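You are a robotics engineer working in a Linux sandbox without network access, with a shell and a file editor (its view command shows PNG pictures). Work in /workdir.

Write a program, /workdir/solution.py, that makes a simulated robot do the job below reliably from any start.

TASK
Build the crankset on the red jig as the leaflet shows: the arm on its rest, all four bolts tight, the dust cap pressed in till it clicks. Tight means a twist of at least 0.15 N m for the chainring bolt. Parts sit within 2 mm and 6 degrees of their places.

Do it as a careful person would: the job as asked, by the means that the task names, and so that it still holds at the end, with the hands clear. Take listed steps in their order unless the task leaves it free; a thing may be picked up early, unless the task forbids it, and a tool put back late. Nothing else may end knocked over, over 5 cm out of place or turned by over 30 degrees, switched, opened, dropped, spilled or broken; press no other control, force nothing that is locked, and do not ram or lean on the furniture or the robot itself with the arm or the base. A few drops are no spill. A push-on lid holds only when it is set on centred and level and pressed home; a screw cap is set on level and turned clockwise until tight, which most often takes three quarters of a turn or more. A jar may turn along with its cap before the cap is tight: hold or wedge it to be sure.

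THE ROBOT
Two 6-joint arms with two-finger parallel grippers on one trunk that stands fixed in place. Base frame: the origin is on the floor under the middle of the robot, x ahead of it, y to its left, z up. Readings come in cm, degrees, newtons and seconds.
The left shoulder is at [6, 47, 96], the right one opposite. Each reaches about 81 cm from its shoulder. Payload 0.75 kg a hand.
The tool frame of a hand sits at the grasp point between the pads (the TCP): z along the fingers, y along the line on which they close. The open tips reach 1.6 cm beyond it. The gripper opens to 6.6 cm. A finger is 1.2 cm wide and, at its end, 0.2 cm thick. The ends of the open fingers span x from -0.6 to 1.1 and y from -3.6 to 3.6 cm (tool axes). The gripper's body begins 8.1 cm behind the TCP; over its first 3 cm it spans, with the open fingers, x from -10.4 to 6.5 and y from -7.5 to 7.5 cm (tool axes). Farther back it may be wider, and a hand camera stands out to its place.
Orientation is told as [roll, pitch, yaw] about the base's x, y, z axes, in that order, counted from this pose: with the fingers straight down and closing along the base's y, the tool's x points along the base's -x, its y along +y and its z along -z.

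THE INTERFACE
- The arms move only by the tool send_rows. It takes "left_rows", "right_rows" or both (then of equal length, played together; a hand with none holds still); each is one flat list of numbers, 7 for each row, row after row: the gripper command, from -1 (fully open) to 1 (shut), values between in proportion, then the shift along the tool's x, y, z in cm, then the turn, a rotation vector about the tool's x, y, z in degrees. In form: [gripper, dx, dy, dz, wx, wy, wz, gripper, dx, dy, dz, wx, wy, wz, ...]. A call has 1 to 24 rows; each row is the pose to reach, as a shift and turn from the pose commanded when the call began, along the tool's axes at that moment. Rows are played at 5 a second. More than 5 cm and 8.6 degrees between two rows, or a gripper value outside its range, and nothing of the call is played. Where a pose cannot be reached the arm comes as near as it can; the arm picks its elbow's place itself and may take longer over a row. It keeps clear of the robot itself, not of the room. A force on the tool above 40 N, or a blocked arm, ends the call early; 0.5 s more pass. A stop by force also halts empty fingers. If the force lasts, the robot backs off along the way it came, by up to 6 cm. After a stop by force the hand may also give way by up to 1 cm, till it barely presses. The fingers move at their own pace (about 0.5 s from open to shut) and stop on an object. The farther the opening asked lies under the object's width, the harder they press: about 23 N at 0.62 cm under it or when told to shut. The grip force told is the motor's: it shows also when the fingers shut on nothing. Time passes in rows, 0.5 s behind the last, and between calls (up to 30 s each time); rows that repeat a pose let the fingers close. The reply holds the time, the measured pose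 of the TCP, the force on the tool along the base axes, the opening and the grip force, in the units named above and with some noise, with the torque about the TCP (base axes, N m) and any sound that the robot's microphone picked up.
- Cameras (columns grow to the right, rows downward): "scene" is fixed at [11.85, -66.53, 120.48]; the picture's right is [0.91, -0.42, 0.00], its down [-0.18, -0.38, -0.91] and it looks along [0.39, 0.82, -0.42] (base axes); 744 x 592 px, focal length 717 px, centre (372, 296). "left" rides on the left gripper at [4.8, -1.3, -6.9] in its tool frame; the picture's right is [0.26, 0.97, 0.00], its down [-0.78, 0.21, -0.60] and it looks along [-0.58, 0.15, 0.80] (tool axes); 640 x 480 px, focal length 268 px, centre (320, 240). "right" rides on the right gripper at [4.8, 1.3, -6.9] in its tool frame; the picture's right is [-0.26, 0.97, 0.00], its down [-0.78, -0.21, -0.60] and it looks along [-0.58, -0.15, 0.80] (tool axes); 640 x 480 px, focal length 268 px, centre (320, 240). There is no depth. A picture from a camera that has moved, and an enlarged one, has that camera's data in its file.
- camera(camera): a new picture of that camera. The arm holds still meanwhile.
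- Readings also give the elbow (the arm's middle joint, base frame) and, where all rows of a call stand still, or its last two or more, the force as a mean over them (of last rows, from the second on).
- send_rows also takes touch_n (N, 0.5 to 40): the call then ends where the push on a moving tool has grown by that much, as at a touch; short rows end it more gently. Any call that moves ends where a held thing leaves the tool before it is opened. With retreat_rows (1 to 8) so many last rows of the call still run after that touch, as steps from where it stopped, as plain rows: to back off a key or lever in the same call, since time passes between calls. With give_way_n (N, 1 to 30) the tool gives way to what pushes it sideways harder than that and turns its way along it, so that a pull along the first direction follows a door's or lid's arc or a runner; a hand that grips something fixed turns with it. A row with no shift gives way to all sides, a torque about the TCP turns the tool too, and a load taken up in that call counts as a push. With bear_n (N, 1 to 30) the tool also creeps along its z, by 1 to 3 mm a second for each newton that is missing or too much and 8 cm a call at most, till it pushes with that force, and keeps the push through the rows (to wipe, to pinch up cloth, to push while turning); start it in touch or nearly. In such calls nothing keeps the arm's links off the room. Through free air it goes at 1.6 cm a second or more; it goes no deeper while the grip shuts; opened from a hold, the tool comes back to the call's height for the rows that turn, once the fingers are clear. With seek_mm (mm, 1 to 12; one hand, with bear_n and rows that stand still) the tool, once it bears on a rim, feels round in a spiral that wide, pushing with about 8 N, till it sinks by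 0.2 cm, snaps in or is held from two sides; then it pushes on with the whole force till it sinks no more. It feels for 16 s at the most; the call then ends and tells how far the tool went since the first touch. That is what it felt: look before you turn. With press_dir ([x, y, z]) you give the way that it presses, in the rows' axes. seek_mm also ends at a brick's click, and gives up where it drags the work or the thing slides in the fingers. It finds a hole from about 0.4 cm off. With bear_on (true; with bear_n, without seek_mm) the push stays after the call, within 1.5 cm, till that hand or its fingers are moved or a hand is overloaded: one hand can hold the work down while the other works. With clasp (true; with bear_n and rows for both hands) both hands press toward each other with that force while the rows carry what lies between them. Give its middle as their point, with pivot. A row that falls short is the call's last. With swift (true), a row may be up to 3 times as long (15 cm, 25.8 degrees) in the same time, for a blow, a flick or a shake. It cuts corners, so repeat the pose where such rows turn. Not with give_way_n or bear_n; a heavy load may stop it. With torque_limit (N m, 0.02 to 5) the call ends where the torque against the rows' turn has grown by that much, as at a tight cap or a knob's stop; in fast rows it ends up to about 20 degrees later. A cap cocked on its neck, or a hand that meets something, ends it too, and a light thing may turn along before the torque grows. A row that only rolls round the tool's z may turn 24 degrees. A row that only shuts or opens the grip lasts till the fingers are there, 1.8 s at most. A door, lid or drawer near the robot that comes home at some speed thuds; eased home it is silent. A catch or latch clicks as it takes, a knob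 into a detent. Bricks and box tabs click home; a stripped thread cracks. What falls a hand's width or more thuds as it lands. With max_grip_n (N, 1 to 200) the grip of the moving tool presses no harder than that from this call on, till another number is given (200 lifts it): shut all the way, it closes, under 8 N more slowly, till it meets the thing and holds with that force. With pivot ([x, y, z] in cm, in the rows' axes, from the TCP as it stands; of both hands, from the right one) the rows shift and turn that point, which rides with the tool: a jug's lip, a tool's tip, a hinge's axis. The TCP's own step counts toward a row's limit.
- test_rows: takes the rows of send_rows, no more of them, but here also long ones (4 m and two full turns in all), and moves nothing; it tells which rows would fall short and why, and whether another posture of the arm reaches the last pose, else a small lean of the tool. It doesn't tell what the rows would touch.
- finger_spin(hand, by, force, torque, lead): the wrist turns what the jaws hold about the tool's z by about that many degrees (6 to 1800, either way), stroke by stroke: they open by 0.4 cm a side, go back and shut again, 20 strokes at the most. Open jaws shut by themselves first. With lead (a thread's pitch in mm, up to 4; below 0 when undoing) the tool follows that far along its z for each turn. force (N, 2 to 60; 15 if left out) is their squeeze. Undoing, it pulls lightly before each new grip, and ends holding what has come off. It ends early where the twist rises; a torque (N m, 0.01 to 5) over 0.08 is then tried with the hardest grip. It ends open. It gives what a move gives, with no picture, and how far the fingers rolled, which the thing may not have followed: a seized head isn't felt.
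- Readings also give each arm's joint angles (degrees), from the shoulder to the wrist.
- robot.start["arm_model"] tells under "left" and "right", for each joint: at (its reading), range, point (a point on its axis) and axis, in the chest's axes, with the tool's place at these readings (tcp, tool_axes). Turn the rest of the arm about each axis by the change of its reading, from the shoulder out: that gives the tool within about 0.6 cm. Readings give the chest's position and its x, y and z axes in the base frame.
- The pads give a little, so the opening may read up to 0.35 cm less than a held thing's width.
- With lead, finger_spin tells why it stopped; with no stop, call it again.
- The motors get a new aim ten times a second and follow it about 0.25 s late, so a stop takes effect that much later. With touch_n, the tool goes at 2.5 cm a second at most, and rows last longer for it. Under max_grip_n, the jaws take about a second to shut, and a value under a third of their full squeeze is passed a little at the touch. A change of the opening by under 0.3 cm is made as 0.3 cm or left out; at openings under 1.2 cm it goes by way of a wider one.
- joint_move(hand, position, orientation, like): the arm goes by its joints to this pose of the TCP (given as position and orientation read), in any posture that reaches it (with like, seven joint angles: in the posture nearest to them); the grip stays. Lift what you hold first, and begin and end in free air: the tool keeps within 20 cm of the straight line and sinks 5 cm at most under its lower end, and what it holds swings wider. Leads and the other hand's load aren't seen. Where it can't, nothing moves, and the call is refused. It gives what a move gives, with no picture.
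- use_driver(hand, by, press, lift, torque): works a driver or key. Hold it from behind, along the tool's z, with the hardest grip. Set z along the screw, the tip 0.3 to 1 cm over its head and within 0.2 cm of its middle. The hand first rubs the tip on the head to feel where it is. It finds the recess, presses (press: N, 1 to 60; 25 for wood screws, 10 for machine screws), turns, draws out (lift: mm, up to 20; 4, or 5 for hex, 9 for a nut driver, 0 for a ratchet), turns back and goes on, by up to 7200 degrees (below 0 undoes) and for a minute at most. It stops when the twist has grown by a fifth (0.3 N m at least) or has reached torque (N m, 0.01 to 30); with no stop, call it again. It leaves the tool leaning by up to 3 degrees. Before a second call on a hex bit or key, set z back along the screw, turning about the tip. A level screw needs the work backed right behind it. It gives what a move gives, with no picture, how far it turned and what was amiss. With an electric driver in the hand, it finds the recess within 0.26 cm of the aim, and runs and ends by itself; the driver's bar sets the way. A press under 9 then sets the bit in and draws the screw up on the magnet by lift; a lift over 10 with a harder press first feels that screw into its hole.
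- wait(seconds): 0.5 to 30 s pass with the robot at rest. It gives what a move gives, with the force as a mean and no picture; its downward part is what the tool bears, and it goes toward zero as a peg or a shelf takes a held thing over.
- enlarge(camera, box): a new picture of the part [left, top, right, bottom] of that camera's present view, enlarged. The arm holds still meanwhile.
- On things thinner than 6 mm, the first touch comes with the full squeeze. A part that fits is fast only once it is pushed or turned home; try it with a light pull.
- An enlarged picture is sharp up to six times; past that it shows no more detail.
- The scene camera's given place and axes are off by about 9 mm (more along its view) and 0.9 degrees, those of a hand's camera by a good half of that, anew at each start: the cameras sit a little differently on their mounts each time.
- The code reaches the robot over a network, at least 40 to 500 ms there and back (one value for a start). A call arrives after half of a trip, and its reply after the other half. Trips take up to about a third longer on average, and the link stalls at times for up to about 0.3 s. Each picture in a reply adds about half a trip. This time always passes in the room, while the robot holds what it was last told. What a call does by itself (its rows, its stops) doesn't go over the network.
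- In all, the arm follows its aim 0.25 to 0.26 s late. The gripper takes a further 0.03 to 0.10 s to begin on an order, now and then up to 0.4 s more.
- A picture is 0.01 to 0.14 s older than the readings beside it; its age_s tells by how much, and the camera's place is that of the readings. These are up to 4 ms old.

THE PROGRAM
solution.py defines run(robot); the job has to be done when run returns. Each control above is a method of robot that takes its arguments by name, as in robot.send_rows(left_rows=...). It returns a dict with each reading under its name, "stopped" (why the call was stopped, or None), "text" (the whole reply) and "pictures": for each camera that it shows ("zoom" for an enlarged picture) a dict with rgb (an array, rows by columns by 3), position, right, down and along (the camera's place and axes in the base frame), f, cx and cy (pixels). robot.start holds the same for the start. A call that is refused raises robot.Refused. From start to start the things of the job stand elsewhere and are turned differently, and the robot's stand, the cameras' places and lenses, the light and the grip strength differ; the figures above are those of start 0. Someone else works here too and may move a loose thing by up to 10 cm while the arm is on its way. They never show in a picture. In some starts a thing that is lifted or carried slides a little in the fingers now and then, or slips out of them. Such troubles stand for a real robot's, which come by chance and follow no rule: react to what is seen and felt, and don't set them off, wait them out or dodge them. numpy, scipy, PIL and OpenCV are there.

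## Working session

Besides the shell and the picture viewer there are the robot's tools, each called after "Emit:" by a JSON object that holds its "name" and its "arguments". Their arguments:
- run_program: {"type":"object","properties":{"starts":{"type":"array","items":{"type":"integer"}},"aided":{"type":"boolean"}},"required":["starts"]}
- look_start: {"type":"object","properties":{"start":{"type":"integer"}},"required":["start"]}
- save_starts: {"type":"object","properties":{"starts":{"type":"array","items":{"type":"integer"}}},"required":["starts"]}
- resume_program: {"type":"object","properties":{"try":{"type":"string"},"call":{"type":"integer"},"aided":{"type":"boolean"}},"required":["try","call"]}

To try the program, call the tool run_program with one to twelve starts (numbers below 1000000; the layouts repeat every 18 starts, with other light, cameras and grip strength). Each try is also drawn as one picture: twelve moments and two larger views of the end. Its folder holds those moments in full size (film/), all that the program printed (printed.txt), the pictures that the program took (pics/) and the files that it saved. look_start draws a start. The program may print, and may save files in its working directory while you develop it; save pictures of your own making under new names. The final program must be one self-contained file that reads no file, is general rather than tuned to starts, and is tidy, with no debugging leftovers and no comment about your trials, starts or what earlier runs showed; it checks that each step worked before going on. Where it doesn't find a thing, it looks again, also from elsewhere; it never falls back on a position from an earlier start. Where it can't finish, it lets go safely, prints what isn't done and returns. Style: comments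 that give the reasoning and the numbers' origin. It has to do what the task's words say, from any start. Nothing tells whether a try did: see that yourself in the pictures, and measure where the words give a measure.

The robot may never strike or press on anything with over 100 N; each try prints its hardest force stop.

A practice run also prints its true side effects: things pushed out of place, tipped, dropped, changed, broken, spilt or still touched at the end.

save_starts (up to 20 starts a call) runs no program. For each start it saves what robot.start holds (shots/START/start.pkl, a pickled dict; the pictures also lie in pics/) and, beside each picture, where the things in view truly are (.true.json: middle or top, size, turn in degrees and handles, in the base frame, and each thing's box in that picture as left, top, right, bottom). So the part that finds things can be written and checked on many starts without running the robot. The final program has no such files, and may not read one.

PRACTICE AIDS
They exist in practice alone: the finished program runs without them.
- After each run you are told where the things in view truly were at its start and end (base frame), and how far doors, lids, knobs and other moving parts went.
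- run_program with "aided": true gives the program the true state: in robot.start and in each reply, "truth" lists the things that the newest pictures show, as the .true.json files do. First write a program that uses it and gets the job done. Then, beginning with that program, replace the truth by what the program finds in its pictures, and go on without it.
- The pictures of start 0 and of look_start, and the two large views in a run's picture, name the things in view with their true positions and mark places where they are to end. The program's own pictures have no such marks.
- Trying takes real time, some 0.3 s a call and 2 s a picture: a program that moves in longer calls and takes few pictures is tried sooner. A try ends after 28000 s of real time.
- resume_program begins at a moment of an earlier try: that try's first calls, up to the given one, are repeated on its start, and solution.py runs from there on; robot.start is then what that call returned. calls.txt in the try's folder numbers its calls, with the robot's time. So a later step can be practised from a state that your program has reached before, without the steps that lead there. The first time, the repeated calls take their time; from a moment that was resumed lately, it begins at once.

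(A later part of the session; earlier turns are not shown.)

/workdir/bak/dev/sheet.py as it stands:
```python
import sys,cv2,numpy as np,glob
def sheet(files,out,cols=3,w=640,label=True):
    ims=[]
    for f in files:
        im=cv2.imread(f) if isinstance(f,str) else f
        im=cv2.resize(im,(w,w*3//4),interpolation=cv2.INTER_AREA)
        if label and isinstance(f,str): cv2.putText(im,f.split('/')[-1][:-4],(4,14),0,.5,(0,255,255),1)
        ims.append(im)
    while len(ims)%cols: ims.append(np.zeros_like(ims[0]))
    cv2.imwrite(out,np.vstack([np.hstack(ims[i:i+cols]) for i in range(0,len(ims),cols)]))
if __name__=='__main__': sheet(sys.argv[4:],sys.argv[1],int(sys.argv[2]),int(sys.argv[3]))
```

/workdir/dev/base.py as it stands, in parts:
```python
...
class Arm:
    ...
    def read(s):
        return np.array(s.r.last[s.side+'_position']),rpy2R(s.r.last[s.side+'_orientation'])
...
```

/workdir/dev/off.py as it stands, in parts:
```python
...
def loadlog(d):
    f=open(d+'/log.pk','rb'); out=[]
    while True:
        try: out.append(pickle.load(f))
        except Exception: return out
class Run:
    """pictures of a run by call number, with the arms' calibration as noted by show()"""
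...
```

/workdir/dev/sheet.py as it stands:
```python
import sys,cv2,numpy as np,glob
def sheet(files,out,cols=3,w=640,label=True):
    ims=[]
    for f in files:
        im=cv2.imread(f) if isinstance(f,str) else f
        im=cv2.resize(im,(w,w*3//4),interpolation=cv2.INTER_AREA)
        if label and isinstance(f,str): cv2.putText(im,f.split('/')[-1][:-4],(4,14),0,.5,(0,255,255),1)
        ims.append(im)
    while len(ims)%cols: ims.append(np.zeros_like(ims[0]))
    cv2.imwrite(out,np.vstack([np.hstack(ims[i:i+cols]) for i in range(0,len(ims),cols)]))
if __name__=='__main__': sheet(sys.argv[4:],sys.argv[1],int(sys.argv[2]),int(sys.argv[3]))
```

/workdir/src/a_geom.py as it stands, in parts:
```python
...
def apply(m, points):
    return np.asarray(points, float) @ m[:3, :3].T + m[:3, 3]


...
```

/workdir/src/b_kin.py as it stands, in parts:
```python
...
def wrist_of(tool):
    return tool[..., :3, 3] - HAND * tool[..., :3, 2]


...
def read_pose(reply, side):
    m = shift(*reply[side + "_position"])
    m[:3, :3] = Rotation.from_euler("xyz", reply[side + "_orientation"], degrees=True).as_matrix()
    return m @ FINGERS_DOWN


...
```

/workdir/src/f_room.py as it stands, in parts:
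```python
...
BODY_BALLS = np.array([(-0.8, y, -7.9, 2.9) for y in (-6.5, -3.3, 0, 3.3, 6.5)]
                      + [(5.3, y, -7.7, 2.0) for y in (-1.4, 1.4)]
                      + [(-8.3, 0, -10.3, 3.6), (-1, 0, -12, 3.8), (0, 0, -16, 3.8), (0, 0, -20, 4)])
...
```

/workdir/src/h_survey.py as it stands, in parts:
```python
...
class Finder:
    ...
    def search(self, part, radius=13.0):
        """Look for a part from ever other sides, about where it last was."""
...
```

Emit:
{"name": "run_program", "arguments": {"starts": [46,42,38,47], "aided": true}}

```text
start 46: the program ran to its end; ended at 1609 s after 794 calls; force stops 0; side effects: crk bolt3 is still touched; picture: runs/029_start46/film.png
truly, at the start (base frame, cm): small chainring middle [46.5, 26.9, 77.0], turned -88.0 degrees; large chainring middle [45.8, 45.3, 77.0], turned -88.0 degrees; crank middle [49.8, -30.0, 77.8], turned -89.0 degrees; sleeve nut middle [38.1, -13.2, 74.8], turned -62.0 degrees; chainring spacer middle [41.6, -31.9, 76.9], turned -89.0 degrees; sleeve nut middle [33.8, -22.6, 74.8], turned 139.0 degrees; chainring spacer middle [41.7, -35.9, 76.9], turned -89.0 degrees; sleeve nut middle [35.6, -38.2, 76.5], turned -78.0 degrees; chainring spacer middle [41.8, -39.9, 76.9], turned -89.0 degrees; sleeve nut middle [33.5, -9.9, 74.8], turned -22.0 degrees; chainring spacer middle [41.9, -43.9, 76.9], turned -89.0 degrees; dust cap middle [38.0, -7.1, 74.6], turned 103.0 degrees; chainring bolt middle [37.2, -20.0, 76.9], turned -89.0 degrees; chainring bolt middle [37.3, -24.0, 76.9], turned -89.0 degrees; chainring bolt middle [41.4, -19.9, 76.9], turned -89.0 degrees; chainring bolt middle [41.5, -23.9, 76.9], turned -89.0 degrees
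truly, at the end (base frame, cm): small chainring middle [50.4, 8.8, 78.4], turned -93.0 degrees; large chainring middle [50.3, 8.8, 79.1], turned -93.0 degrees; crank middle [50.0, 2.1, 80.6], turned -93.0 degrees; sleeve nut middle [46.5, 5.4, 78.8], turned -157.0 degrees; sleeve nut middle [46.9, 12.7, 78.8], turned -37.0 degrees; sleeve nut middle [53.8, 5.0, 78.9], turned 26.0 degrees; dust cap middle [38.0, -7.1, 74.6], turned 103.0 degrees; chainring bolt middle [53.8, 5.0, 79.6], turned -61.0 degrees; chainring bolt middle [46.5, 5.4, 79.6], turned -126.0 degrees; chainring bolt middle [54.2, 12.3, 79.6], turned -101.0 degrees; chainring bolt middle [46.9, 12.7, 79.6], turned -72.0 degrees; crank jig middle [50.0, 2.5, 77.2], turned -93.0 degrees; chainring board middle [46.1, 36.8, 75.4], turned -88.0 degrees; t-handle hex key middle [51.1, -47.2, 81.6], turned -89.0 degrees; crank board middle [45.3, -33.8, 77.1], turned -89.0 degrees; crankset leaflet middle [82.2, 2.6, 87.3], turned -89.0 degrees
Trying again: the sleeve nut is not where it was.
Trying again: the spacer is not in the fingers.
^^^^^^^^^^^^^^^^^^^^^^^^^^^^^^^^^^^^^^^^^^
  File "solution.py", line 2434, in <genexpr>
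    if all(wring(torque_limit=0.06) for _ in range(2)):  # a free bolt takes next to nothing
           ~~~~~^^^^^^^^^^^^^^^^^^^
  File "solution.py", line 2423, in wring
    dbg("  wring", bool(stopped), arm.width, arm.reply["left_grip_force"], np.dot(arm.reply["left_ft_torque"], arm.tool[:3, 2]), wrap(yaw_of(arm.tool) - yaw_of(hand(first))), arm.miss(hand(first), TIP)[:3], TRUTH(seat[:3, 3]))  # DEV
    ~~~^^^^^^^^^^^^^^^^^^^^^^^^^^^^^^^^^^^^^^^^^^^^^^^^^^^^^^^^^^^^^^^^^^^^^^^^^^^^^^^^^^^^^^^^^^^^^^^^^^^^^^^^^^^^^^^^^^^^^^^^^^^^^^^^^^^^^^^^^^^^^^^^^^^^^^^^^^^^^^^^^^^^^^^^^^^^^^^^^^^^^^^^^^^^^^^^^^^^^^^^^^^^^^^^^^^^^^^^^^^
  File "solution.py", line 2602, in dbg
    if time.time()-T0>LIMIT*60: raise Late('wall time')
                                ^^^^^^^^^^^^^^^^^^^^^^^
<run_path>.Late: wall time

start 42: the program ran to its end; ended at 236 s after 157 calls; force stops 0; side effects: none; picture: runs/029_start42/film.png
truly, at the start (base frame, cm): small chainring middle [45.7, 25.2, 77.0], turned -101.0 degrees; large chainring middle [49.2, 43.3, 77.0], turned -101.0 degrees; crank middle [47.1, -27.8, 77.8], turned -90.0 degrees; sleeve nut middle [30.3, -29.5, 74.8], turned -56.0 degrees; chainring spacer middle [38.9, -29.5, 76.9], turned -90.0 degrees; sleeve nut middle [29.1, -12.0, 74.8], turned 3.0 degrees; chainring spacer middle [38.9, -33.5, 76.9], turned -90.0 degrees; sleeve nut middle [30.4, -45.4, 74.6], turned 4.0 degrees; chainring spacer middle [38.9, -37.5, 76.9], turned -90.0 degrees; sleeve nut middle [35.2, -50.5, 74.8], turned -139.0 degrees; chainring spacer middle [38.9, -41.5, 76.9], turned -90.0 degrees; dust cap middle [33.9, -33.6, 76.3], turned -98.0 degrees; chainring bolt middle [34.7, -17.5, 76.9], turned -90.0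 degrees; chainring bolt middle [34.7, -21.5, 76.9], turned -90.0 degrees; chainring bolt middle [38.9, -17.5, 76.9], turned -90.0 degrees; chainring bolt middle [38.9, -21.5, 76.9], turned -90.0 degrees
truly, at the end (base frame, cm): small chainring middle [45.7, 25.2, 77.0], turned -101.0 degrees; large chainring middle [49.2, 43.3, 77.0], turned -101.0 degrees; crank middle [47.1, -27.8, 77.8], turned -90.0 degrees; sleeve nut middle [48.5, 12.5, 78.8], turned 30.0 degrees; chainring spacer middle [38.9, -29.5, 76.9], turned -90.0 degrees; sleeve nut middle [48.5, 5.2, 78.8], turned 30.0 degrees; chainring spacer middle [38.9, -33.5, 76.9], turned -90.0 degrees; sleeve nut middle [33.1, -9.2, 74.6], turned -16.0 degrees; chainring spacer middle [38.9, -37.5, 76.9], turned -90.0 degrees; sleeve nut middle [35.2, -50.5, 74.8], turned -139.0 degrees; chainring spacer middle [38.9, -41.5, 76.9], turned -90.0 degrees; dust cap middle [33.9, -33.6, 76.3], turned -98.0 degrees; chainring bolt middle [34.7, -17.5, 76.9], turned -90.0 degrees; chainring bolt middle [34.7, -21.5, 76.9], turned -90.0 degrees; chainring bolt middle [38.9, -17.5, 76.9], turned -90.0 degrees; chainring bolt middle [38.9, -21.5, 76.9], turned -90.0 degrees
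Trying again: the right hand has not arrived.
Trying again: the right hand has not arrived.
Trying again: the right hand has not arrived.
Trying again: the right hand has not arrived.
GIVE UP at sleeve nut 3 the right hand has not arrived
Trying again: the right hand has not arrived.

start 38: the program ran to its end; ended at 460 s after 214 calls; force stops 0; side effects: none; picture: runs/029_start38/film.png
truly, at the start (base frame, cm): small chainring middle [52.4, 44.4, 77.0], turned -85.0 degrees; large chainring middle [50.8, 62.7, 77.0], turned -85.0 degrees; crank middle [57.5, -7.3, 77.8], turned -92.0 degrees; sleeve nut middle [55.0, -29.5, 74.6], turned -21.0 degrees; chainring spacer middle [49.2, -8.7, 76.9], turned -92.0 degrees; sleeve nut middle [42.1, -29.3, 74.8], turned -89.0 degrees; chainring spacer middle [49.1, -12.7, 76.9], turned -92.0 degrees; sleeve nut middle [39.4, 11.9, 74.8], turned -114.0 degrees; chainring spacer middle [49.0, -16.7, 76.9], turned -92.0 degrees; sleeve nut middle [38.6, -9.4, 74.8], turned 44.0 degrees; chainring spacer middle [48.9, -20.7, 76.9], turned -92.0 degrees; dust cap middle [44.1, 11.3, 74.6], turned -58.0 degrees; chainring bolt middle [45.4, 3.4, 76.9], turned -92.0 degrees; chainring bolt middle [45.3, -0.6, 76.9], turned -92.0 degrees; chainring bolt middle [49.6, 3.2, 76.9], turned -92.0 degrees; chainring bolt middle [49.5, -0.8, 76.9], turned -92.0 degrees
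truly, at the end (base frame, cm): small chainring middle [52.4, 44.4, 77.0], turned -85.0 degrees; large chainring middle [50.8, 62.7, 77.0], turned -85.0 degrees; crank middle [39.7, 12.5, 75.2], turned -100.0 degrees; sleeve nut middle [55.0, -29.5, 74.6], turned -21.0 degrees; chainring spacer middle [49.2, -8.7, 76.9], turned -92.0 degrees; sleeve nut middle [42.1, -29.3, 74.8], turned -89.0 degrees; chainring spacer middle [49.1, -12.7, 76.9], turned -92.0 degrees; sleeve nut middle [61.7, 22.7, 78.8], turned -90.0 degrees; chainring spacer middle [49.0, -16.7, 76.9], turned -92.0 degrees; sleeve nut middle [38.6, -9.4, 74.8], turned 44.0 degrees; chainring spacer middle [48.9, -20.7, 76.9], turned -92.0 degrees; dust cap middle [44.1, 11.3, 74.6], turned -58.0 degrees; chainring bolt middle [45.4, 3.4, 76.9], turned -92.0 degrees; chainring bolt middle [45.3, -0.6, 76.9], turned -92.0 degrees; chainring bolt middle [49.6, 3.2, 76.9], turned -92.0 degrees; chainring bolt middle [49.5, -0.8, 76.9], turned -92.0 degrees
Trying again: the sleeve nut is not where it was.
Trying again: the sleeve nut is nowhere to be seen, but the crank is now out of the way.
GIVE UP at sleeve nut 2 the sleeve nut is nowhere to be seen

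start 47: the program ran to its end; ended at 1714 s after 730 calls; force stops 0; side effects: crk bolt3 is still touched; picture: runs/029_start47/film.png
truly, at the start (base frame, cm): small chainring middle [44.3, 38.5, 77.0], turned -102.0 degrees; large chainring middle [48.1, 56.5, 77.0], turned -102.0 degrees; crank middle [47.1, -17.7, 77.8], turned -90.0 degrees; sleeve nut middle [28.3, -31.6, 74.8], turned -171.0 degrees; chainring spacer middle [38.9, -19.5, 76.9], turned -90.0 degrees; sleeve nut middle [30.0, -22.4, 74.8], turned -34.0 degrees; chainring spacer middle [38.9, -23.5, 76.9], turned -90.0 degrees; sleeve nut middle [55.6, -17.7, 74.8], turned -116.0 degrees; chainring spacer middle [38.9, -27.5, 76.9], turned -90.0 degrees; sleeve nut middle [43.0, -39.0, 74.8], turned 99.0 degrees; chainring spacer middle [38.9, -31.5, 76.9], turned -90.0 degrees; dust cap middle [30.1, -0.8, 74.6], turned 109.0 degrees; chainring bolt middle [34.7, -7.5, 76.9], turned -90.0 degrees; chainring bolt middle [34.7, -11.5, 76.9], turned -90.0 degrees; chainring bolt middle [38.9, -7.5, 76.9], turned -90.0 degrees; chainring bolt middle [38.9, -11.5, 76.9], turned -90.0 degrees
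truly, at the end (base frame, cm): small chainring middle [47.7, 16.5, 78.4], turned -89.0 degrees; large chainring middle [47.7, 16.5, 79.1], turned -90.0 degrees; crank middle [47.8, 9.8, 80.6], turned -90.0 degrees; sleeve nut middle [44.1, 12.9, 78.8], turned -93.0 degrees; sleeve nut middle [44.0, 20.2, 78.8], turned 27.0 degrees; dust cap middle [30.1, -0.8, 74.6], turned 109.0 degrees; chainring bolt middle [51.5, 12.9, 79.6], turned -63.0 degrees; chainring bolt middle [44.1, 12.9, 79.6], turned -84.0 degrees; chainring bolt middle [51.4, 20.3, 79.6], turned -123.0 degrees; chainring bolt middle [44.0, 20.2, 79.6], turned -92.0 degrees; crank jig middle [47.8, 10.2, 77.2], turned -89.0 degrees; t-handle hex key middle [48.0, -35.0, 81.6], turned -90.0 degrees; chainring board middle [46.4, 48.1, 75.4], turned -102.0 degrees; crankset leaflet middle [76.7, 15.8, 87.3], turned -101.0 degrees; blue plug middle [55.5, -47.1, 74.6], turned 0.0 degrees; blue plug middle [59.5, -47.1, 74.6], turned 0.0 degrees
^^^^^^^^^^^^^^^^^^^^^^^^^^^^^^^^^^^^^^^^^^
  File "solution.py", line 2434, in <genexpr>
    if all(wring(torque_limit=0.06) for _ in range(2)):  # a free bolt takes next to nothing
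           ~~~~~^^^^^^^^^^^^^^^^^^^
  File "solution.py", line 2423, in wring
    dbg("  wring", bool(stopped), arm.width, arm.reply["left_grip_force"], np.dot(arm.reply["left_ft_torque"], arm.tool[:3, 2]), wrap(yaw_of(arm.tool) - yaw_of(hand(first))), arm.miss(hand(first), TIP)[:3], TRUTH(seat[:3, 3]))  # DEV
    ~~~^^^^^^^^^^^^^^^^^^^^^^^^^^^^^^^^^^^^^^^^^^^^^^^^^^^^^^^^^^^^^^^^^^^^^^^^^^^^^^^^^^^^^^^^^^^^^^^^^^^^^^^^^^^^^^^^^^^^^^^^^^^^^^^^^^^^^^^^^^^^^^^^^^^^^^^^^^^^^^^^^^^^^^^^^^^^^^^^^^^^^^^^^^^^^^^^^^^^^^^^^^^^^^^^^^^^^^^^^^^
  File "solution.py", line 2602, in dbg
    if time.time()-T0>LIMIT*60: raise Late('wall time')
                                ^^^^^^^^^^^^^^^^^^^^^^^
<run_path>.Late: wall time
```

```bash
cd /workdir; head -16 /tmp/mon.txt; for s in 46 47; do grep -E "==|MISHAP" runs/029_start$s/dbg.txt | awk '{printf "%s %s %s %s|", $2,$3,$5,$6} END {print ""}'; done; sed -n '/== 20/,$p' runs/029_start47/dbg.txt | grep -v " tap " | cut -c1-190 | head -120
```

```text
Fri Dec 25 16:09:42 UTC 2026
  PID USER      PR  NI    VIRT    RES    SHR S  %CPU  %MEM     TIME+ COMMAND
    1 root      10 -10   67148  14884  10132 S   0.0   0.4   1:46.00 process_a+
    2 root      20   0       0      0      0 S   0.0   0.0   0:00.00 kthreadd
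    3 root      20   0       0      0      0 S   0.0   0.0   0:00.00 pool_work+
    4 root       0 -20       0      0      0 I   0.0   0.0   0:00.00 kworker/R+
    5 root       0 -20       0      0      0 I   0.0   0.0   0:00.00 kworker/R+
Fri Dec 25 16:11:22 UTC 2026
  PID USER      PR  NI    VIRT    RES    SHR S  %CPU  %MEM     TIME+ COMMAND
 9615 agent     20   0  506512 159224  61028 R  99.2   3.9   0:10.78 python3.13
    1 root      10 -10   72428  19124  10132 S   0.0   0.5   1:46.59 process_a+
    2 root      20   0       0      0      0 S   0.0   0.0   0:00.00 kthreadd
    3 root      20   0       0      0      0 S   0.0   0.0   0:00.00 pool_work+
    4 root       0 -20       0      0      0 I   0.0   0.0   0:00.00 kworker/R+
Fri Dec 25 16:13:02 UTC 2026
  PID USER      PR  NI    VIRT    RES    SHR S  %CPU  %MEM     TIME+ COMMAND
0 0m] 0 finding|31 1m] 1 finding|48 2m] 2 finding|60 2m] 3 drawing|86 2m] 4 sleeve|111 3m] 5 sleeve|156 4m] 6 sleeve|209 5m] 7 sleeve|241 6m] the sleeve|288 7m] 8 small|308 7m] 9 spacer|357 8m] 10 spacer|405 9m] 11 spacer|458 11m] 12 spacer|476 11m] the spacer|527 13m] 13 large|550 14m] 14 crank|612 16m] 15 bolt|664 19m] 16 running|876 45m] 17 bolt|931 47m] 18 running|1182 69m] 19 bolt|1232 71m] 20 running|1473 92m] 21 bolt|1525 94m] 22 running|
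0 0m] 0 finding|38 1m] 1 finding|69 2m] 2 finding|83 2m] 3 drawing|83 2m] 4 sleeve|138 3m] 5 sleeve|189 4m] 6 sleeve|250 6m] 7 sleeve|308 7m] 8 small|334 7m] 9 spacer|389 8m] 10 spacer|452 9m] 11 spacer|509 11m] 12 spacer|573 13m] 13 large|601 14m] 14 crank|678 17m] 15 bolt|705 18m] 16 running|982 44m] 17 bolt|1009 45m] 18 running|1296 72m] 19 bolt|1324 74m] 20 running|1555 92m] 21 bolt|1617 94m] 22 running|
[594 1324 74m] == 20 running down bolt 3
[594 1324 74m]   strokes (np.float64(2.634071949361567), np.int64(0), np.int64(170), np.int64(100))
[596 1327 74m]   head 0.959 [ 0.01 -0.05  0.83  0.   -0.06 -0.  ]
[610 1397 79m]   wring False 1.17 33.3 -0.04 -39.612 [-0.09 -0.   -0.09] [(-46.0, 0, 78.6), (-92.0, 0, 78.0)]
[615 1410 79m]   wring False 1.2 32.4 -0.229 -38.716 [-0.05 -0.02 -0.09] [(-75.0, 0, 78.6), (-93.0, 0, 78.0)]
[620 1423 80m]   wring False 1.2 33.5 -0.18 -38.915 [-0.08 -0.01  0.04] [(-76.0, 0, 78.6), (-93.0, 0, 78.0)]
[625 1436 81m]   wring False 1.2 32.9 -0.25 -38.515 [-0.11 -0.01 -0.01] [(-77.0, 0, 78.6), (-93.0, 0, 78.0)]
[630 1449 82m]   wring False 1.2 32.7 -0.219 -38.614 [-0.12 -0.02 -0.05] [(-77.0, 0, 78.6), (-93.0, 0, 78.0)]
[635 1462 83m]   wring False 1.17 33.5 -0.231 -38.318 [-0.16 -0.03 -0.03] [(-78.0, 0, 78.6), (-93.0, 0, 78.0)]
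[640 1475 84m]   wring False 1.2 32.7 -0.12 -38.815 [-0.07 -0.03  0.  ] [(-79.0, 0, 78.6), (-93.0, 0, 78.0)]
[645 1488 85m]   wring False 1.17 32.9 -0.241 -38.413 [-0.01 -0.04 -0.03] [(-79.0, 0, 78.6), (-93.0, 0, 78.0)]
[650 1502 86m]   wring False 1.17 33.1 -0.15 -39.114 [-0.01 -0.04 -0.02] [(-80.0, 0, 78.6), (-94.0, 0, 78.0)]
[655 1515 88m]   wring False 1.17 33.1 -0.079 -38.61 [-0.02 -0.05  0.  ] [(-80.0, 0, 78.6), (-94.0, 0, 78.0)]
[660 1528 89m]   wring True 1.17 32.3 0.02 -37.918 [-0.14 -0.03 -0.02] [(-80.0, 0, 78.6), (-94.0, 0, 78.0)]
[664 1538 90m]   wring True 1.17 33.2 0.081 -35.624 [-0.04 -0.04  0.13] [(-81.0, 0, 78.6), (-94.0, 0, 78.0)]
[668 1546 91m]   wring False 1.14 33.0 -0.19 -38.12 [-0.06 -0.07  0.16] [(-85.0, 0, 78.6), (-93.0, 0, 78.0)]
[674 1555 92m]   head 0.816 [-0.04 -0.05  0.11  0.01 -0.01  0.  ]
[674 1555 92m] == 21 bolt 4
[674 1555 92m]   way 2.699 right (array([35.,  1., 74.]), np.float64(0.0))
[675 1561 92m]   plan right 0.085 lean 5
[677 1565 92m]   sight bolt 0.769 [ 0.17 -0.05  0.18 -0.03 -0.03 -0.  ]
[677 1565 92m]   plan right 0.085 lean 5
[679 1569 92m]   gripped [ 0.05 -0.02  0.05 -0.14] width 1.17 33.1
[682 1574 92m]   load 0.884 [ 0.04  0.01 -0.04 -0.33 -1.05  0.  ]
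[683 1577 92m]   down 0.017 0.315 [-0.7, 0.6, -1.5]
[686 1585 92m]   plan left 0.057 lean 5
[688 1589 93m]   sight bolt 0.76 [ 0.04  0.11 -0.01  0.03 -0.04 -0.  ]
[688 1589 93m]   plan left 0.057 lean 5
[694 1600 93m]   gripped [-0.08  0.09 -0.15 -0.12] width 1.04 33.1
[697 1605 93m]   load 0.899 [ 0.02 -0.    0.   -0.32 -1.2   0.  ]
[697 1605 93m]   mark 0.373 [ 0.08 -0.03  0.07 -0.01 -0.   -0.16] tilt 1.048
[700 1610 93m]   ledge -0.014
[705 1617 94m]   sight bolt 0.843 [-0.09 -0.03  0.18  0.03 -0.02 -0.  ]
[705 1617 94m] == 22 running down bolt 4
[705 1617 94m]   strokes (np.float64(1.5143733955472143), np.int64(0), np.int64(260), np.int64(110))
[707 1619 94m]   head 0.888 [ 0.12 -0.03  0.88  0.01  0.02  0.  ]
[720 1687 99m]   wring False 1.07 32.5 -0.269 -38.419 [-0.05  0.03 -0.14] [(-91.0, 0, 78.6), (27.0, 0, 78.0)]
[725 1700 100m]   wring False 1.07 32.8 -0.24 -38.519 [-0.21  0.03 -0.15] [(-91.0, 0, 78.6), (27.0, 0, 78.0)]
[730 1714 100m]   wring False 1.07 33.5 -0.31 -38.623 [-0.17  0.02 -0.16] [(-92.0, 0, 78.6), (27.0, 0, 78.0)]
```

```bash
cd /workdir; for s in 46 47; do echo START $s; sed -n '/== 16/,$p' runs/029_start$s/dbg.txt | grep -E "strokes|head|wring|jig" | sed 's/np.float64//g; s/np.int64//g' | awk '/wring/{n++; if(n>4 && $5=="False") next} /strokes/{n=0} {print}' | cut -c1-150; done
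```

```text
START 46
[423 664 19m]   strokes ((10.136532509005717), (25), (50), (30))
[425 666 19m]   head 0.673 [-0.05 -0.09  0.88  0.03 -0.03  0.  ]
[453 807 40m]   wring False 1.16 32.8 -0.088 -18.801 [-0.16  0.09 -0.05] [(-52.0, 0, 78.6), (25.0, 0, 78.0)]
[459 824 42m]   wring False 1.08 32.8 0.084 -20.305 [-0.11  0.08 -0.22] [(-54.0, 0, 78.6), (25.0, 0, 78.0)]
[465 840 43m]   wring False 1.16 33.0 -0.041 -19.198 [-0.17  0.1  -0.06] [(-56.0, 0, 78.6), (25.0, 0, 78.0)]
[471 857 44m]   wring True 1.2 33.0 -0.001 -17.285 [-0.13  0.07 -0.04] [(-61.0, 0, 78.7), (24.0, 0, 78.0)]
[475 865 44m]   wring True 1.2 33.3 -0.013 -16.989 [-0.1   0.07 -0.03] [(-64.0, 0, 78.7), (24.0, 0, 78.0)]
[485 876 45m]   head 0.673 [-0.01 -0.06  0.17  0.05 -0.05  0.  ]
[517 931 47m]   strokes ((2.685515642603437), (20), (330), (230))
[519 933 47m]   head 0.724 [-0.03  0.06  0.88 -0.02 -0.06 -0.  ]
[532 995 53m]   wring False 1.16 33.3 -0.081 -39.399 [-0.08  0.17  0.  ] [(-51.0, 0, 78.6), (-34.0, 0, 78.0)]
[537 1007 54m]   wring False 1.08 32.5 0.084 -40.196 [-0.01  0.12 -0.18] [(-66.0, 0, 78.6), (-34.0, 0, 78.0)]
[542 1019 55m]   wring False 1.16 32.9 0.039 -39.596 [ 0.04  0.08 -0.12] [(-74.0, 0, 78.6), (-34.0, 0, 78.0)]
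[547 1032 55m]   wring False 1.2 32.3 -0.036 -39.406 [-0.05  0.14 -0.03] [(-76.0, 0, 78.6), (-35.0, 0, 78.0)]
[557 1056 57m]   wring True 1.14 33.1 -0.011 -19.72 [ 0.11  0.1  -0.13] [(-83.0, 0, 78.6), (-35.0, 0, 78.0)]
[612 1182 69m]   head 0.765 [ 0.01 -0.09  0.16 -0.03 -0.04  0.  ]
[642 1232 71m]   strokes ((3.17334994925078), (20), (150), (80))
[644 1233 71m]   head 0.816 [ 0.04 -0.05  0.8   0.06  0.02 -0.  ]
[658 1298 77m]   wring False 1.06 32.8 0.076 -39.993 [ 0.16  0.03 -0.12] [(-180.0, 2, 78.7), (-154.0, 2, 78.0)]
[663 1309 78m]   wring False 1.06 32.4 0.025 -39.693 [ 0.11  0.02 -0.12] [(4.0, 1, 78.7), (-155.0, 1, 78.0)]
[668 1321 79m]   wring False 1.1 32.8 -0.175 -38.496 [ 0.18  0.01 -0.03] [(-108.0, 0, 78.6), (-155.0, 0, 78.0)]
[673 1332 79m]   wring False 1.06 33.0 -0.179 -38.196 [ 0.11  0.01 -0.08] [(-111.0, 0, 78.6), (-155.0, 0, 78.0)]
[723 1447 89m]   wring True 1.08 33.0 -0.051 -40.006 [ 0.11 -0.01 -0.08] [(-123.0, 0, 78.6), (-157.0, 0, 78.0)]
[738 1473 92m]   head 0.704 [-0.02  0.06  0.03  0.04  0.04 -0.  ]
[769 1525 94m]   strokes ((1.5148111680499223), (0), (260), (110))
[771 1526 94m]   head 0.796 [-0.04 -0.04  0.9   0.    0.02  0.  ]
[784 1588 98m]   wring False 1.22 33.0 -0.14 -38.765 [-0.03 -0.    0.08] [(-68.0, 0, 78.6), (-37.0, 0, 78.0)]
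[789 1600 100m]   wring False 1.2 32.9 -0.22 -38.557 [-0.09  0.02  0.12] [(-69.0, 0, 78.6), (-37.0, 0, 78.0)]
[794 1609 100m]   wring True 1.16 33.6 0.21 -4.87 [-0.1  -0.01 -0.02] [(-72.0, 0, 78.6), (-37.0, 0, 78.0)]
START 47
[361 705 18m]   strokes ((3.776816739037963), (5), (80), (10))
[363 707 18m]   head 0.918 [-0.07 -0.06  0.86 -0.01 -0.03 -0.  ]
[377 779 27m]   wring False 1.07 33.2 -0.077 -39.851 [-0.06  0.05 -0.16] [(83.0, 0, 78.7), (-31.0, 0, 78.0)]
[382 791 28m]   wring False 1.14 32.2 -0.015 -39.756 [ 0.02  0.02 -0.18] [(-49.0, 0, 78.7), (-32.0, 0, 78.0)]
[387 802 29m]   wring True 1.07 33.5 -0.038 -0.599 [-0.03  0.04 -0.18] [(-53.0, 0, 78.7), (-32.0, 0, 78.0)]
[391 810 30m]   wring False 1.2 33.5 -0.021 -39.573 [0.03 0.01 0.07] [(-55.0, 0, 78.7), (-32.0, 0, 78.0)]
[457 982 44m]   head 0.908 [-0.02 -0.01  0.14  0.01 -0.05 -0.  ]
[472 1009 45m]   strokes ((1.468252277387721), (0), (360), (210))
[474 1011 45m]   head 0.878 [-0.05  0.07  0.88  0.01  0.02  0.  ]
[487 1078 50m]   wring False 1.14 32.9 -0.161 -39.275 [-0.13 -0.01 -0.02] [(-81.0, 0, 78.6), (-153.0, 0, 78.0)]
[492 1089 51m]   wring True 1.17 33.6 0.07 -1.194 [-0.06 -0.05  0.01] [(-93.0, 0, 78.6), (-154.0, 0, 78.0)]
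[496 1098 52m]   wring False 1.22 32.8 -0.198 -37.669 [-0.01 -0.01  0.18] [(-119.0, 0, 78.6), (-154.0, 0, 78.0)]
[501 1112 53m]   wring False 1.17 33.2 -0.219 -37.577 [-0.04 -0.05  0.19] [(-127.0, 0, 78.6), (-154.0, 0, 78.0)]
[506 1124 54m]   wring True 1.14 33.3 0.14 -18.988 [-0.06 -0.07  0.19] [(-127.0, 0, 78.6), (-154.0, 0, 78.0)]
[560 1262 69m]   wring True 1.2 33.3 0.241 -1.4 [ 0.15 -0.1   0.18] [(-127.0, 0, 78.6), (-153.0, 0, 78.0)]
[575 1293 72m]   head 0.816 [-0.01  0.24  0.18 -0.04  0.   -0.  ]
[577 1296 72m]   jig 0.486 [-0.06 -0.21  5.23  0.04  0.04  0.48]
[594 1324 74m]   strokes ((2.634071949361567), (0), (170), (100))
[596 1327 74m]   head 0.959 [ 0.01 -0.05  0.83  0.   -0.06 -0.  ]
[610 1397 79m]   wring False 1.17 33.3 -0.04 -39.612 [-0.09 -0.   -0.09] [(-46.0, 0, 78.6), (-92.0, 0, 78.0)]
[615 1410 79m]   wring False 1.2 32.4 -0.229 -38.716 [-0.05 -0.02 -0.09] [(-75.0, 0, 78.6), (-93.0, 0, 78.0)]
[620 1423 80m]   wring False 1.2 33.5 -0.18 -38.915 [-0.08 -0.01  0.04] [(-76.0, 0, 78.6), (-93.0, 0, 78.0)]
[625 1436 81m]   wring False 1.2 32.9 -0.25 -38.515 [-0.11 -0.01 -0.01] [(-77.0, 0, 78.6), (-93.0, 0, 78.0)]
[660 1528 89m]   wring True 1.17 32.3 0.02 -37.918 [-0.14 -0.03 -0.02] [(-80.0, 0, 78.6), (-94.0, 0, 78.0)]
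[664 1538 90m]   wring True 1.17 33.2 0.081 -35.624 [-0.04 -0.04  0.13] [(-81.0, 0, 78.6), (-94.0, 0, 78.0)]
[674 1555 92m]   head 0.816 [-0.04 -0.05  0.11  0.01 -0.01  0.  ]
[705 1617 94m]   strokes ((1.5143733955472143), (0), (260), (110))
[707 1619 94m]   head 0.888 [ 0.12 -0.03  0.88  0.01  0.02  0.  ]
[720 1687 99m]   wring False 1.07 32.5 -0.269 -38.419 [-0.05  0.03 -0.14] [(-91.0, 0, 78.6), (27.0, 0, 78.0)]
[725 1700 100m]   wring False 1.07 32.8 -0.24 -38.519 [-0.21  0.03 -0.15] [(-91.0, 0, 78.6), (27.0, 0, 78.0)]
[730 1714 100m]   wring False 1.07 33.5 -0.31 -38.623 [-0.17  0.02 -0.16] [(-92.0, 0, 78.6), (27.0, 0, 78.0)]
```

```bash
cd /workdir; sed -n '/== 6/,$p' runs/029_start42/dbg.txt | cut -c1-170 | head -24; python3 - <<'E'
exec(open('dev/off.py').read())
R=Run('029_start42')
for i,(n,k,r) in enumerate(R.log):
    if 'out of reach' in r.get('text',''):
        print(i,n,r['time'],R.log[i-1][2].get('right_joint angles'),r.get('right_joint angles'),[l for l in r['text'].split('\n') if 'out of reach' in l][0][50:200])
E
sed -n '/== 5/,$p' runs/029_start38/dbg.txt | cut -c1-150 | head -70
```

```text
[113 158 4m] == 6 sleeve nut 3
[113 158 4m]   stand up [np.float64(inf), np.float64(inf), np.float64(inf), np.float64(10.5)] [33.25 -9.07 74.  ]
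[114 167 4m]   plan right 1.907 lean 0
[116 169 4m]   sight sleeve nut 0.841 [-0.05 -0.05  0.14 -0.    0.02 -0.34]
[116 169 4m]   plan right 1.913 lean 0
[118 172 4m]   gripped [ 0.19  0.04  0.14 -0.07] width 0.87 31.3
[121 178 4m]   load 0.638 [ 0.08  0.04 -0.15 -1.11 -3.8  -1.29]
[121 178 4m]   load 0.638 [ 0.09  0.04 -0.16 -1.49 -3.82 -1.53]
[122 180 4m]   down -0.19 0.178 [3.2, 5.1, -0.6]
[124 183 5m]   stand up [np.float64(6.7), np.float64(12.0), np.float64(6.1), np.float64(8.9)] [ 57.   -46.42  74.94]
[124 183 5m]   plan right 4.736 lean 30
[127 195 5m]   sight sleeve nut 0.732 [ 0.15 -0.06  0.09  0.    0.04 -1.55]
[127 195 5m]   plan right 4.719 lean 30
[128 197 5m] MISHAP the right hand has not arrived
[132 201 5m] MISHAP the right hand has not arrived
[136 205 5m] MISHAP the right hand has not arrived
[140 209 5m]   stand up [np.float64(6.7), np.float64(12.0), np.float64(6.1), np.float64(8.9)] [ 57.   -46.42  74.94]
[140 209 5m]   plan right 4.719 lean 30
[142 216 5m]   sight sleeve nut 0.68 [-0.    0.    0.09  0.    0.02 -0.1 ]
[142 216 5m]   plan right 4.718 lean 30
[143 218 5m] MISHAP the right hand has not arrived
[147 222 5m] GIVE UP the right hand has not arrived
[151 226 5m] MISHAP the right hand has not arrived
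[157 236 6m] END
128 send_rows 196.8 None [68.6, 34.3, 0.0, 98.9, -39.9, 48.9, -64.7] arm can: row 1 (row 1: the arm would meet the robot's body; short by 1.7 cm and 2.0 degrees)
141 send_rows 215.5 [68.9, 16.0, 0.0, 93.9, -31.8, 64.0, -83.0] [68.8, 34.2, 0.0, 98.5, -39.0, 50.0, -66.7] arm can: row 6 (row 6: the arm would meet the robot's body; short by 0.6 cm and 0.0 degrees)
143 send_rows 217.6 None [68.8, 34.3, 0.0, 98.4, -39.0, 50.0, -66.7] arm can: row 1 (row 1: the arm would meet the robot's body; short by 0.6 cm and 0.0 degrees)
[55 97 2m] == 5 sleeve nut 2
[55 97 3m]   stand up [np.float64(6.4), np.float64(9.8), np.float64(6.3), np.float64(9.1)] [ 48.71 -30.5   74.94]
[56 106 3m]   plan right 4.986 lean 30
[59 114 3m]   sight sleeve nut 0.456 [-0.07  1.35  0.02 -0.01  0.01 -1.12]
[59 114 3m] MISHAP the sleeve nut is not where it was
[67 127 3m]   speck sleeve nut False 0.222 86 [35.03 -4.93 74.03]
[68 127 3m]   speck sleeve nut False 0.32 96 [28.51 -5.13 73.98]
[69 127 3m]   speck sleeve nut False 0.202 99 [43.83  4.99 74.03]
[70 127 3m]   speck sleeve nut False 0.248 97 [ 42.46 -10.43  73.96]
[71 127 3m]   speck sleeve nut True 0.198 121 [24.87 -2.69 73.95]
[75 144 3m]   speck sleeve nut False 0.226 87 [35.03  6.5  74.  ]
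[76 144 4m]   speck sleeve nut False 0.312 90 [43.14  4.6  75.14]
[80 157 4m]   speck sleeve nut False 0.494 95 [35.87 -1.15 73.99]
[81 157 4m]   speck sleeve nut False 0.186 99 [43.73  4.84 74.  ]
[82 157 4m]   speck sleeve nut False 0.227 98 [42.06 -9.86 75.12]
[86 173 4m]   speck sleeve nut True 0.107 122 [43.9   4.63 75.68]
[90 183 4m]   speck sleeve nut False 0.232 85 [34.44 -8.72 74.01]
[91 183 4m]   speck sleeve nut False 0.278 95 [ 41.89 -10.71  75.69]
[92 183 4m]   speck sleeve nut False 0.279 96 [25.49 -9.2  74.02]
[93 183 4m]   speck sleeve nut False 0.185 96 [44.99  5.56 74.01]
[97 198 5m]   speck sleeve nut False 0.2 96 [35.99  8.33 73.97]
[101 208 5m]   speck sleeve nut False 0.408 96 [33.37 -6.78 73.96]
[102 208 5m]   speck sleeve nut False 0.173 90 [24.23 -3.98 74.  ]
[103 208 5m]   speck sleeve nut False 0.358 96 [35.94 -6.36 73.99]
[104 208 5m]   speck sleeve nut False 0.156 96 [ 33.38 -10.28  73.99]
[105 208 5m]   speck sleeve nut True 0.131 122 [26.86 -9.57 73.99]
[106 208 5m]   speck sleeve nut False 0.195 42 [ 26.73 -11.77  73.97]
[107 208 5m]   speck sleeve nut False 0.207 95 [29.39 -4.33 73.97]
[111 226 5m]   speck sleeve nut False 0.192 86 [34.45  1.25 73.99]
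[112 226 5m]   speck sleeve nut False 0.307 97 [43.76  4.97 74.  ]
[116 239 6m]   speck sleeve nut False 0.23 86 [34.59 -0.02 74.  ]
[117 239 6m]   speck sleeve nut False 0.32 97 [43.06 -9.43 74.05]
[118 239 6m]   speck sleeve nut False 0.279 80 [41.41 -9.88 75.18]
[122 254 6m]   speck sleeve nut False 0.24 87 [30.91  0.75 74.01]
[123 254 6m]   speck sleeve nut False 0.175 97 [24.74  1.13 74.04]
[124 254 6m]   speck sleeve nut False 0.332 59 [44.28  5.29 73.97]
[125 254 6m]   speck sleeve nut True 0.174 115 [28.82  2.83 73.99]
[125 254 6m]   way 17.645 right (array([40.78, 19.43, 74.  ]), np.float64(-100.0))
[126 273 6m]   plan right 11.417 lean 50
[128 279 6m]   sight crank 0.729 [-0.09  0.06  0.09  0.02  0.24 -0.16]
[128 279 6m]   plan right 11.583 lean 50
[130 282 6m]   gripped [-0.13  0.15  0.13 -0.08] width 3.22 20.8
[133 289 7m]   load 0.694 [-0.09 -0.01  0.04 -0.26 -0.28 -0.48]
[134 292 7m]   down -0.17 0.0 [2.9, 3.9, -1.4]
[136 295 7m] MISHAP the sleeve nut is nowhere to be seen, but the crank is now out of the way
[144 304 7m]   speck sleeve nut False 0.257 86 [35.07 -5.01 74.02]
[145 304 7m]   speck sleeve nut False 0.256 96 [28.57 -5.28 74.02]
[146 304 7m]   speck sleeve nut False 0.195 86 [43.48  3.69 75.76]
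[147 304 7m]   speck sleeve nut False 0.236 96 [ 41.8  -12.    75.21]
[148 304 7m]   speck sleeve nut True 0.257 101 [24.87 -2.69 74.02]
[149 304 7m]   speck sleeve nut False 0.228 97 [41.61 -9.74 75.71]
[153 323 7m]   speck sleeve nut False 0.208 87 [35.06  6.7  74.  ]
[154 323 7m]   speck sleeve nut False 0.307 90 [42.87  4.66 75.21]
[158 336 7m]   speck sleeve nut False 0.456 95 [35.88 -0.73 73.98]
[159 336 7m]   speck sleeve nut False 0.165 98 [43.06  4.11 75.71]
[160 336 8m]   speck sleeve nut False 0.224 98 [42.1  -9.95 75.16]
[161 336 8m]   speck sleeve nut False 0.242 95 [42.08 -9.36 75.22]
[165 355 8m]   speck sleeve nut True 0.157 83 [42.67  4.67 75.71]
[169 365 8m]   speck sleeve nut False 0.192 85 [34.43 -8.82 74.  ]
[170 365 8m]   speck sleeve nut False 0.31 81 [41.8  -9.91 75.7 ]
[171 365 8m]   speck sleeve nut False 0.209 87 [43.47  3.78 75.66]
[172 365 8m]   speck sleeve nut False 0.238 96 [25.41 -9.27 74.  ]
[176 379 8m]   speck sleeve nut False 0.18 86 [34.76  9.47 74.  ]
[177 379 8m]   speck sleeve nut False 0.352 97 [42.71  4.85 75.68]
[181 391 8m]   speck sleeve nut False 0.233 85 [24.23 -4.28 73.96]
[182 391 8m]   speck sleeve nut False 0.317 96 [33.36 -7.09 74.  ]
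[183 391 8m]   speck sleeve nut False 0.356 96 [35.94 -6.32 73.97]
[184 391 9m]   speck sleeve nut True 0.139 122 [32.46 -9.37 73.99]
[185 391 9m]   speck sleeve nut True 0.139 115 [26.72 -9.73 74.01]
[186 391 9m]   speck sleeve nut False 0.225 85 [44.29  5.96 74.06]
```

```bash
cd /workdir; grep -E "speck" runs/029_start38/dbg.txt | head -12 | cut -c1-120; rm -f /tmp/a.png; d=runs/029_start38; f=$(grep speck $d/dbg.txt | head -12 | awk '{gsub(/\[/,"",$1); printf "'$d'/v%04d_speck.jpg ", $1}' | cut -d' ' -f1-7); python3 dev/sheet.py /tmp/a.png 4 480 $d/v0023_over.jpg $f $d/v0059_sight.jpg $d/v0080_speck.jpg $d/v0158_speck.jpg $d/v0101_speck.jpg
```

```text
[24 42 1m]   speck sleeve nut True 0.86 121 [39.27 11.86 74.12]
[25 42 1m]   speck dust cap True 0.893 75 [43.95 11.21 74.15]
[26 42 1m]   speck sleeve nut False 0.316 102 [52.78 13.36 75.21]
[27 42 1m]   speck sleeve nut False 0.36 102 [52.79 13.33 75.13]
[28 42 1m]   speck sleeve nut False 0.319 100 [52.67  7.85 74.02]
[29 42 1m]   speck sleeve nut False 0.254 97 [53.13 18.17 75.17]
[30 42 2m]   speck sleeve nut False 0.5 68 [35.9  -3.26 74.01]
[33 55 2m]   speck sleeve nut True 0.917 121 [38.38 -9.45 74.12]
[34 55 2m]   speck sleeve nut False 0.304 93 [ 34.13 -14.11  74.  ]
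[35 55 2m]   speck sleeve nut True 0.888 116 [ 41.75 -29.33  74.13]
[67 127 3m]   speck sleeve nut False 0.222 86 [35.03 -4.93 74.03]
[68 127 3m]   speck sleeve nut False 0.32 96 [28.51 -5.13 73.98]
```

View /tmp/a.png

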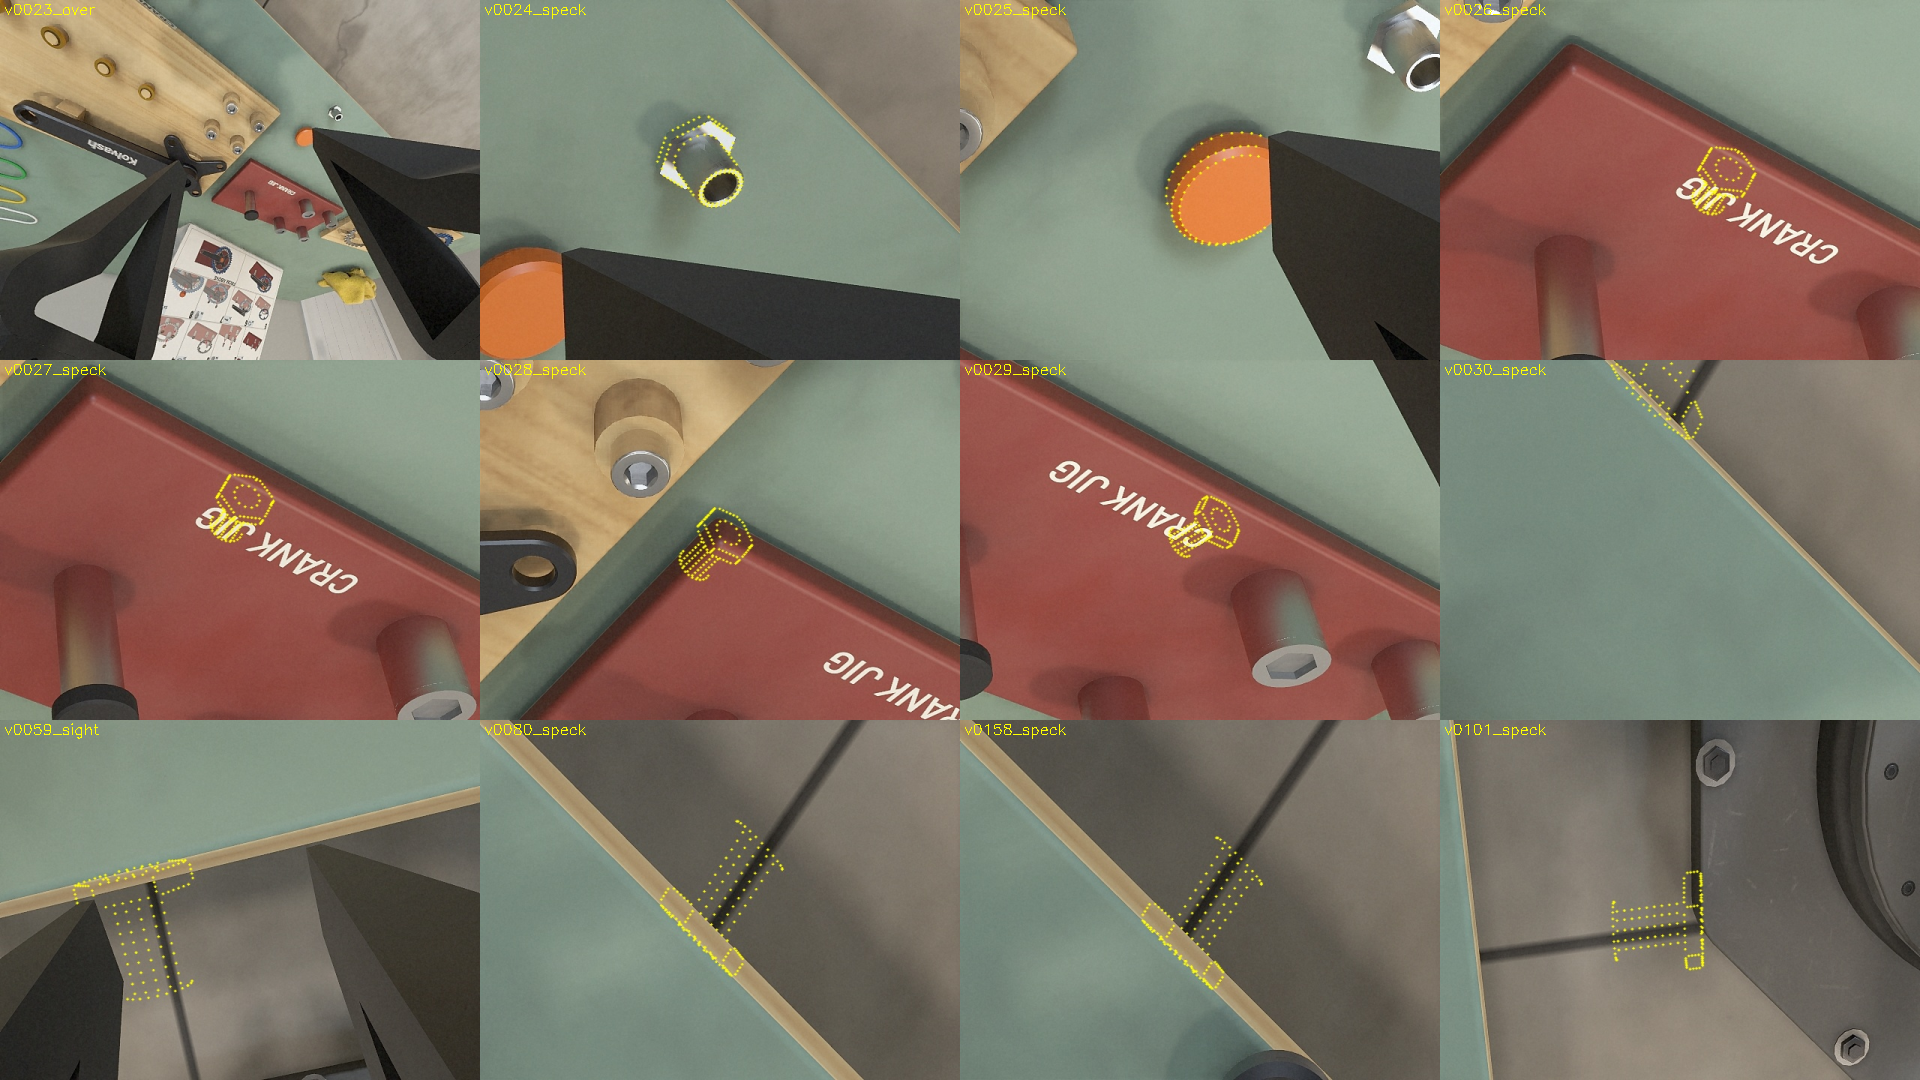

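```bash
cd /workdir; python3 - <<'E'
exec(open('dev/off.py').read())
R=Run('029_start42')
for i in range(125,134):
    n,k,r=R.log[i]
    rows=np.reshape(k.get('right_rows',np.zeros(7)),(-1,7))
    print(i,n,r.get('right_position'),r.get('right_orientation'),r.get('right_elbow'),len(rows),rows[-1])
print([l for l in R.log[128][2]['text'].split('\n') if 'reach' in l or 'short' in l])
p=read_pose(R.log[128][2],'right'); print('wrist',wrist_of(p)); B=apply(p,BODY_BALLS[:,:3]); print(np.c_[B,BODY_BALLS[:,3]])
# all shortfalls in all runs
import re,collections
for d in sorted(glob.glob('runs/02[0-9]_start*')):
    if not os.path.exists(d+'/log.pk'): continue
    for i,(n,k,r) in enumerate(loadlog(d)):
        for l in r.get('text','').split('\n'):
            if 'out of reach' in l and not d.endswith('028_start6'):
                side=l.split()[0]; p=read_pose(r,side); print(d[5:],i,side,wrist_of(p).round(),re.search(r'\(row.*',l).group(0)[:110])
E
```

```text
125 send_rows [31.39, -8.39, 79.12] [-8.0, 26.5, 146.1] [14.29, -26.39, 117.02] 24 [   0.34    1.62   -0.57    0.22   38.89   -3.42 -163.78]
126 send_rows [31.51, -8.28, 79.43] [-4.4, 29.0, 159.2] [13.99, -26.61, 117.38] 2 [  0.34  -0.12   0.07  -0.04   2.19   1.12 -13.91]
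127 enlarge None None None 1 [0. 0. 0. 0. 0. 0. 0.]
128 send_rows [31.5, -8.29, 79.45] [-4.3, 29.0, 159.6] [14.0, -26.7, 117.41] 3 [ 0.34 -2.26  0.32  4.15 -1.7  -0.13  0.62]
129 send_rows [31.49, -8.3, 79.45] [-4.2, 29.0, 159.7] [14.0, -26.7, 117.41] 1 [0. 0. 0. 0. 0. 0. 0.]
130 joint_move [31.49, -8.3, 79.46] [-4.2, 29.0, 159.7] [14.0, -26.7, 117.41] 1 [0. 0. 0. 0. 0. 0. 0.]
131 send_rows [31.48, -8.24, 79.46] [-4.3, 29.0, 160.1] [13.91, -26.71, 117.42] 1 [ 0.1  0.   0.   0.  -0.   0.   0. ]
132 send_rows [31.3, -8.12, 87.41] [-5.7, 29.2, 161.2] [12.41, -30.51, 120.89] 5 [ 0.1   4.39 -0.94 -7.35  2.65  0.12  0.94]
133 send_rows [31.32, -8.08, 87.46] [-5.8, 29.2, 161.1] [12.41, -30.51, 120.89] 1 [0. 0. 0. 0. 0. 0. 0.]
["right hand out of reach, approached as far as the arm can: row 1 (row 1: the arm would meet the robot's body; short by 1.7 cm and 2.0 degrees)"]
wrist [21.93 -6.33 96.87]
[[ 29.1   -1.11  86.38   2.9 ]
 [ 28.09  -4.14  86.17   2.9 ]
 [ 27.06  -7.27  85.95   2.9 ]
 [ 26.02 -10.4   85.74   2.9 ]
 [ 25.02 -13.43  85.53   2.9 ]
 [ 32.59  -7.82  88.83   2.  ]
 [ 31.72 -10.48  88.64   2.  ]
 [ 19.76  -4.75  84.41   3.6 ]
 [ 24.93  -6.81  89.43   3.8 ]
 [ 23.83  -6.72  93.4    3.8 ]
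 [ 21.91  -6.33  96.89   4.  ]]
023_start1 80 left [ 44.  14. 113.] (row 14: joint 6 at its end (1 is at the shoulder); short by 0.1 cm and 3.0 degrees)
029_start42 128 right [22. -6. 97.] (row 1: the arm would meet the robot's body; short by 1.7 cm and 2.0 degrees)
029_start42 141 right [22. -6. 97.] (row 6: the arm would meet the robot's body; short by 0.6 cm and 0.0 degrees)
029_start42 143 right [22. -6. 97.] (row 1: the arm would meet the robot's body; short by 0.6 cm and 0.0 degrees)
```

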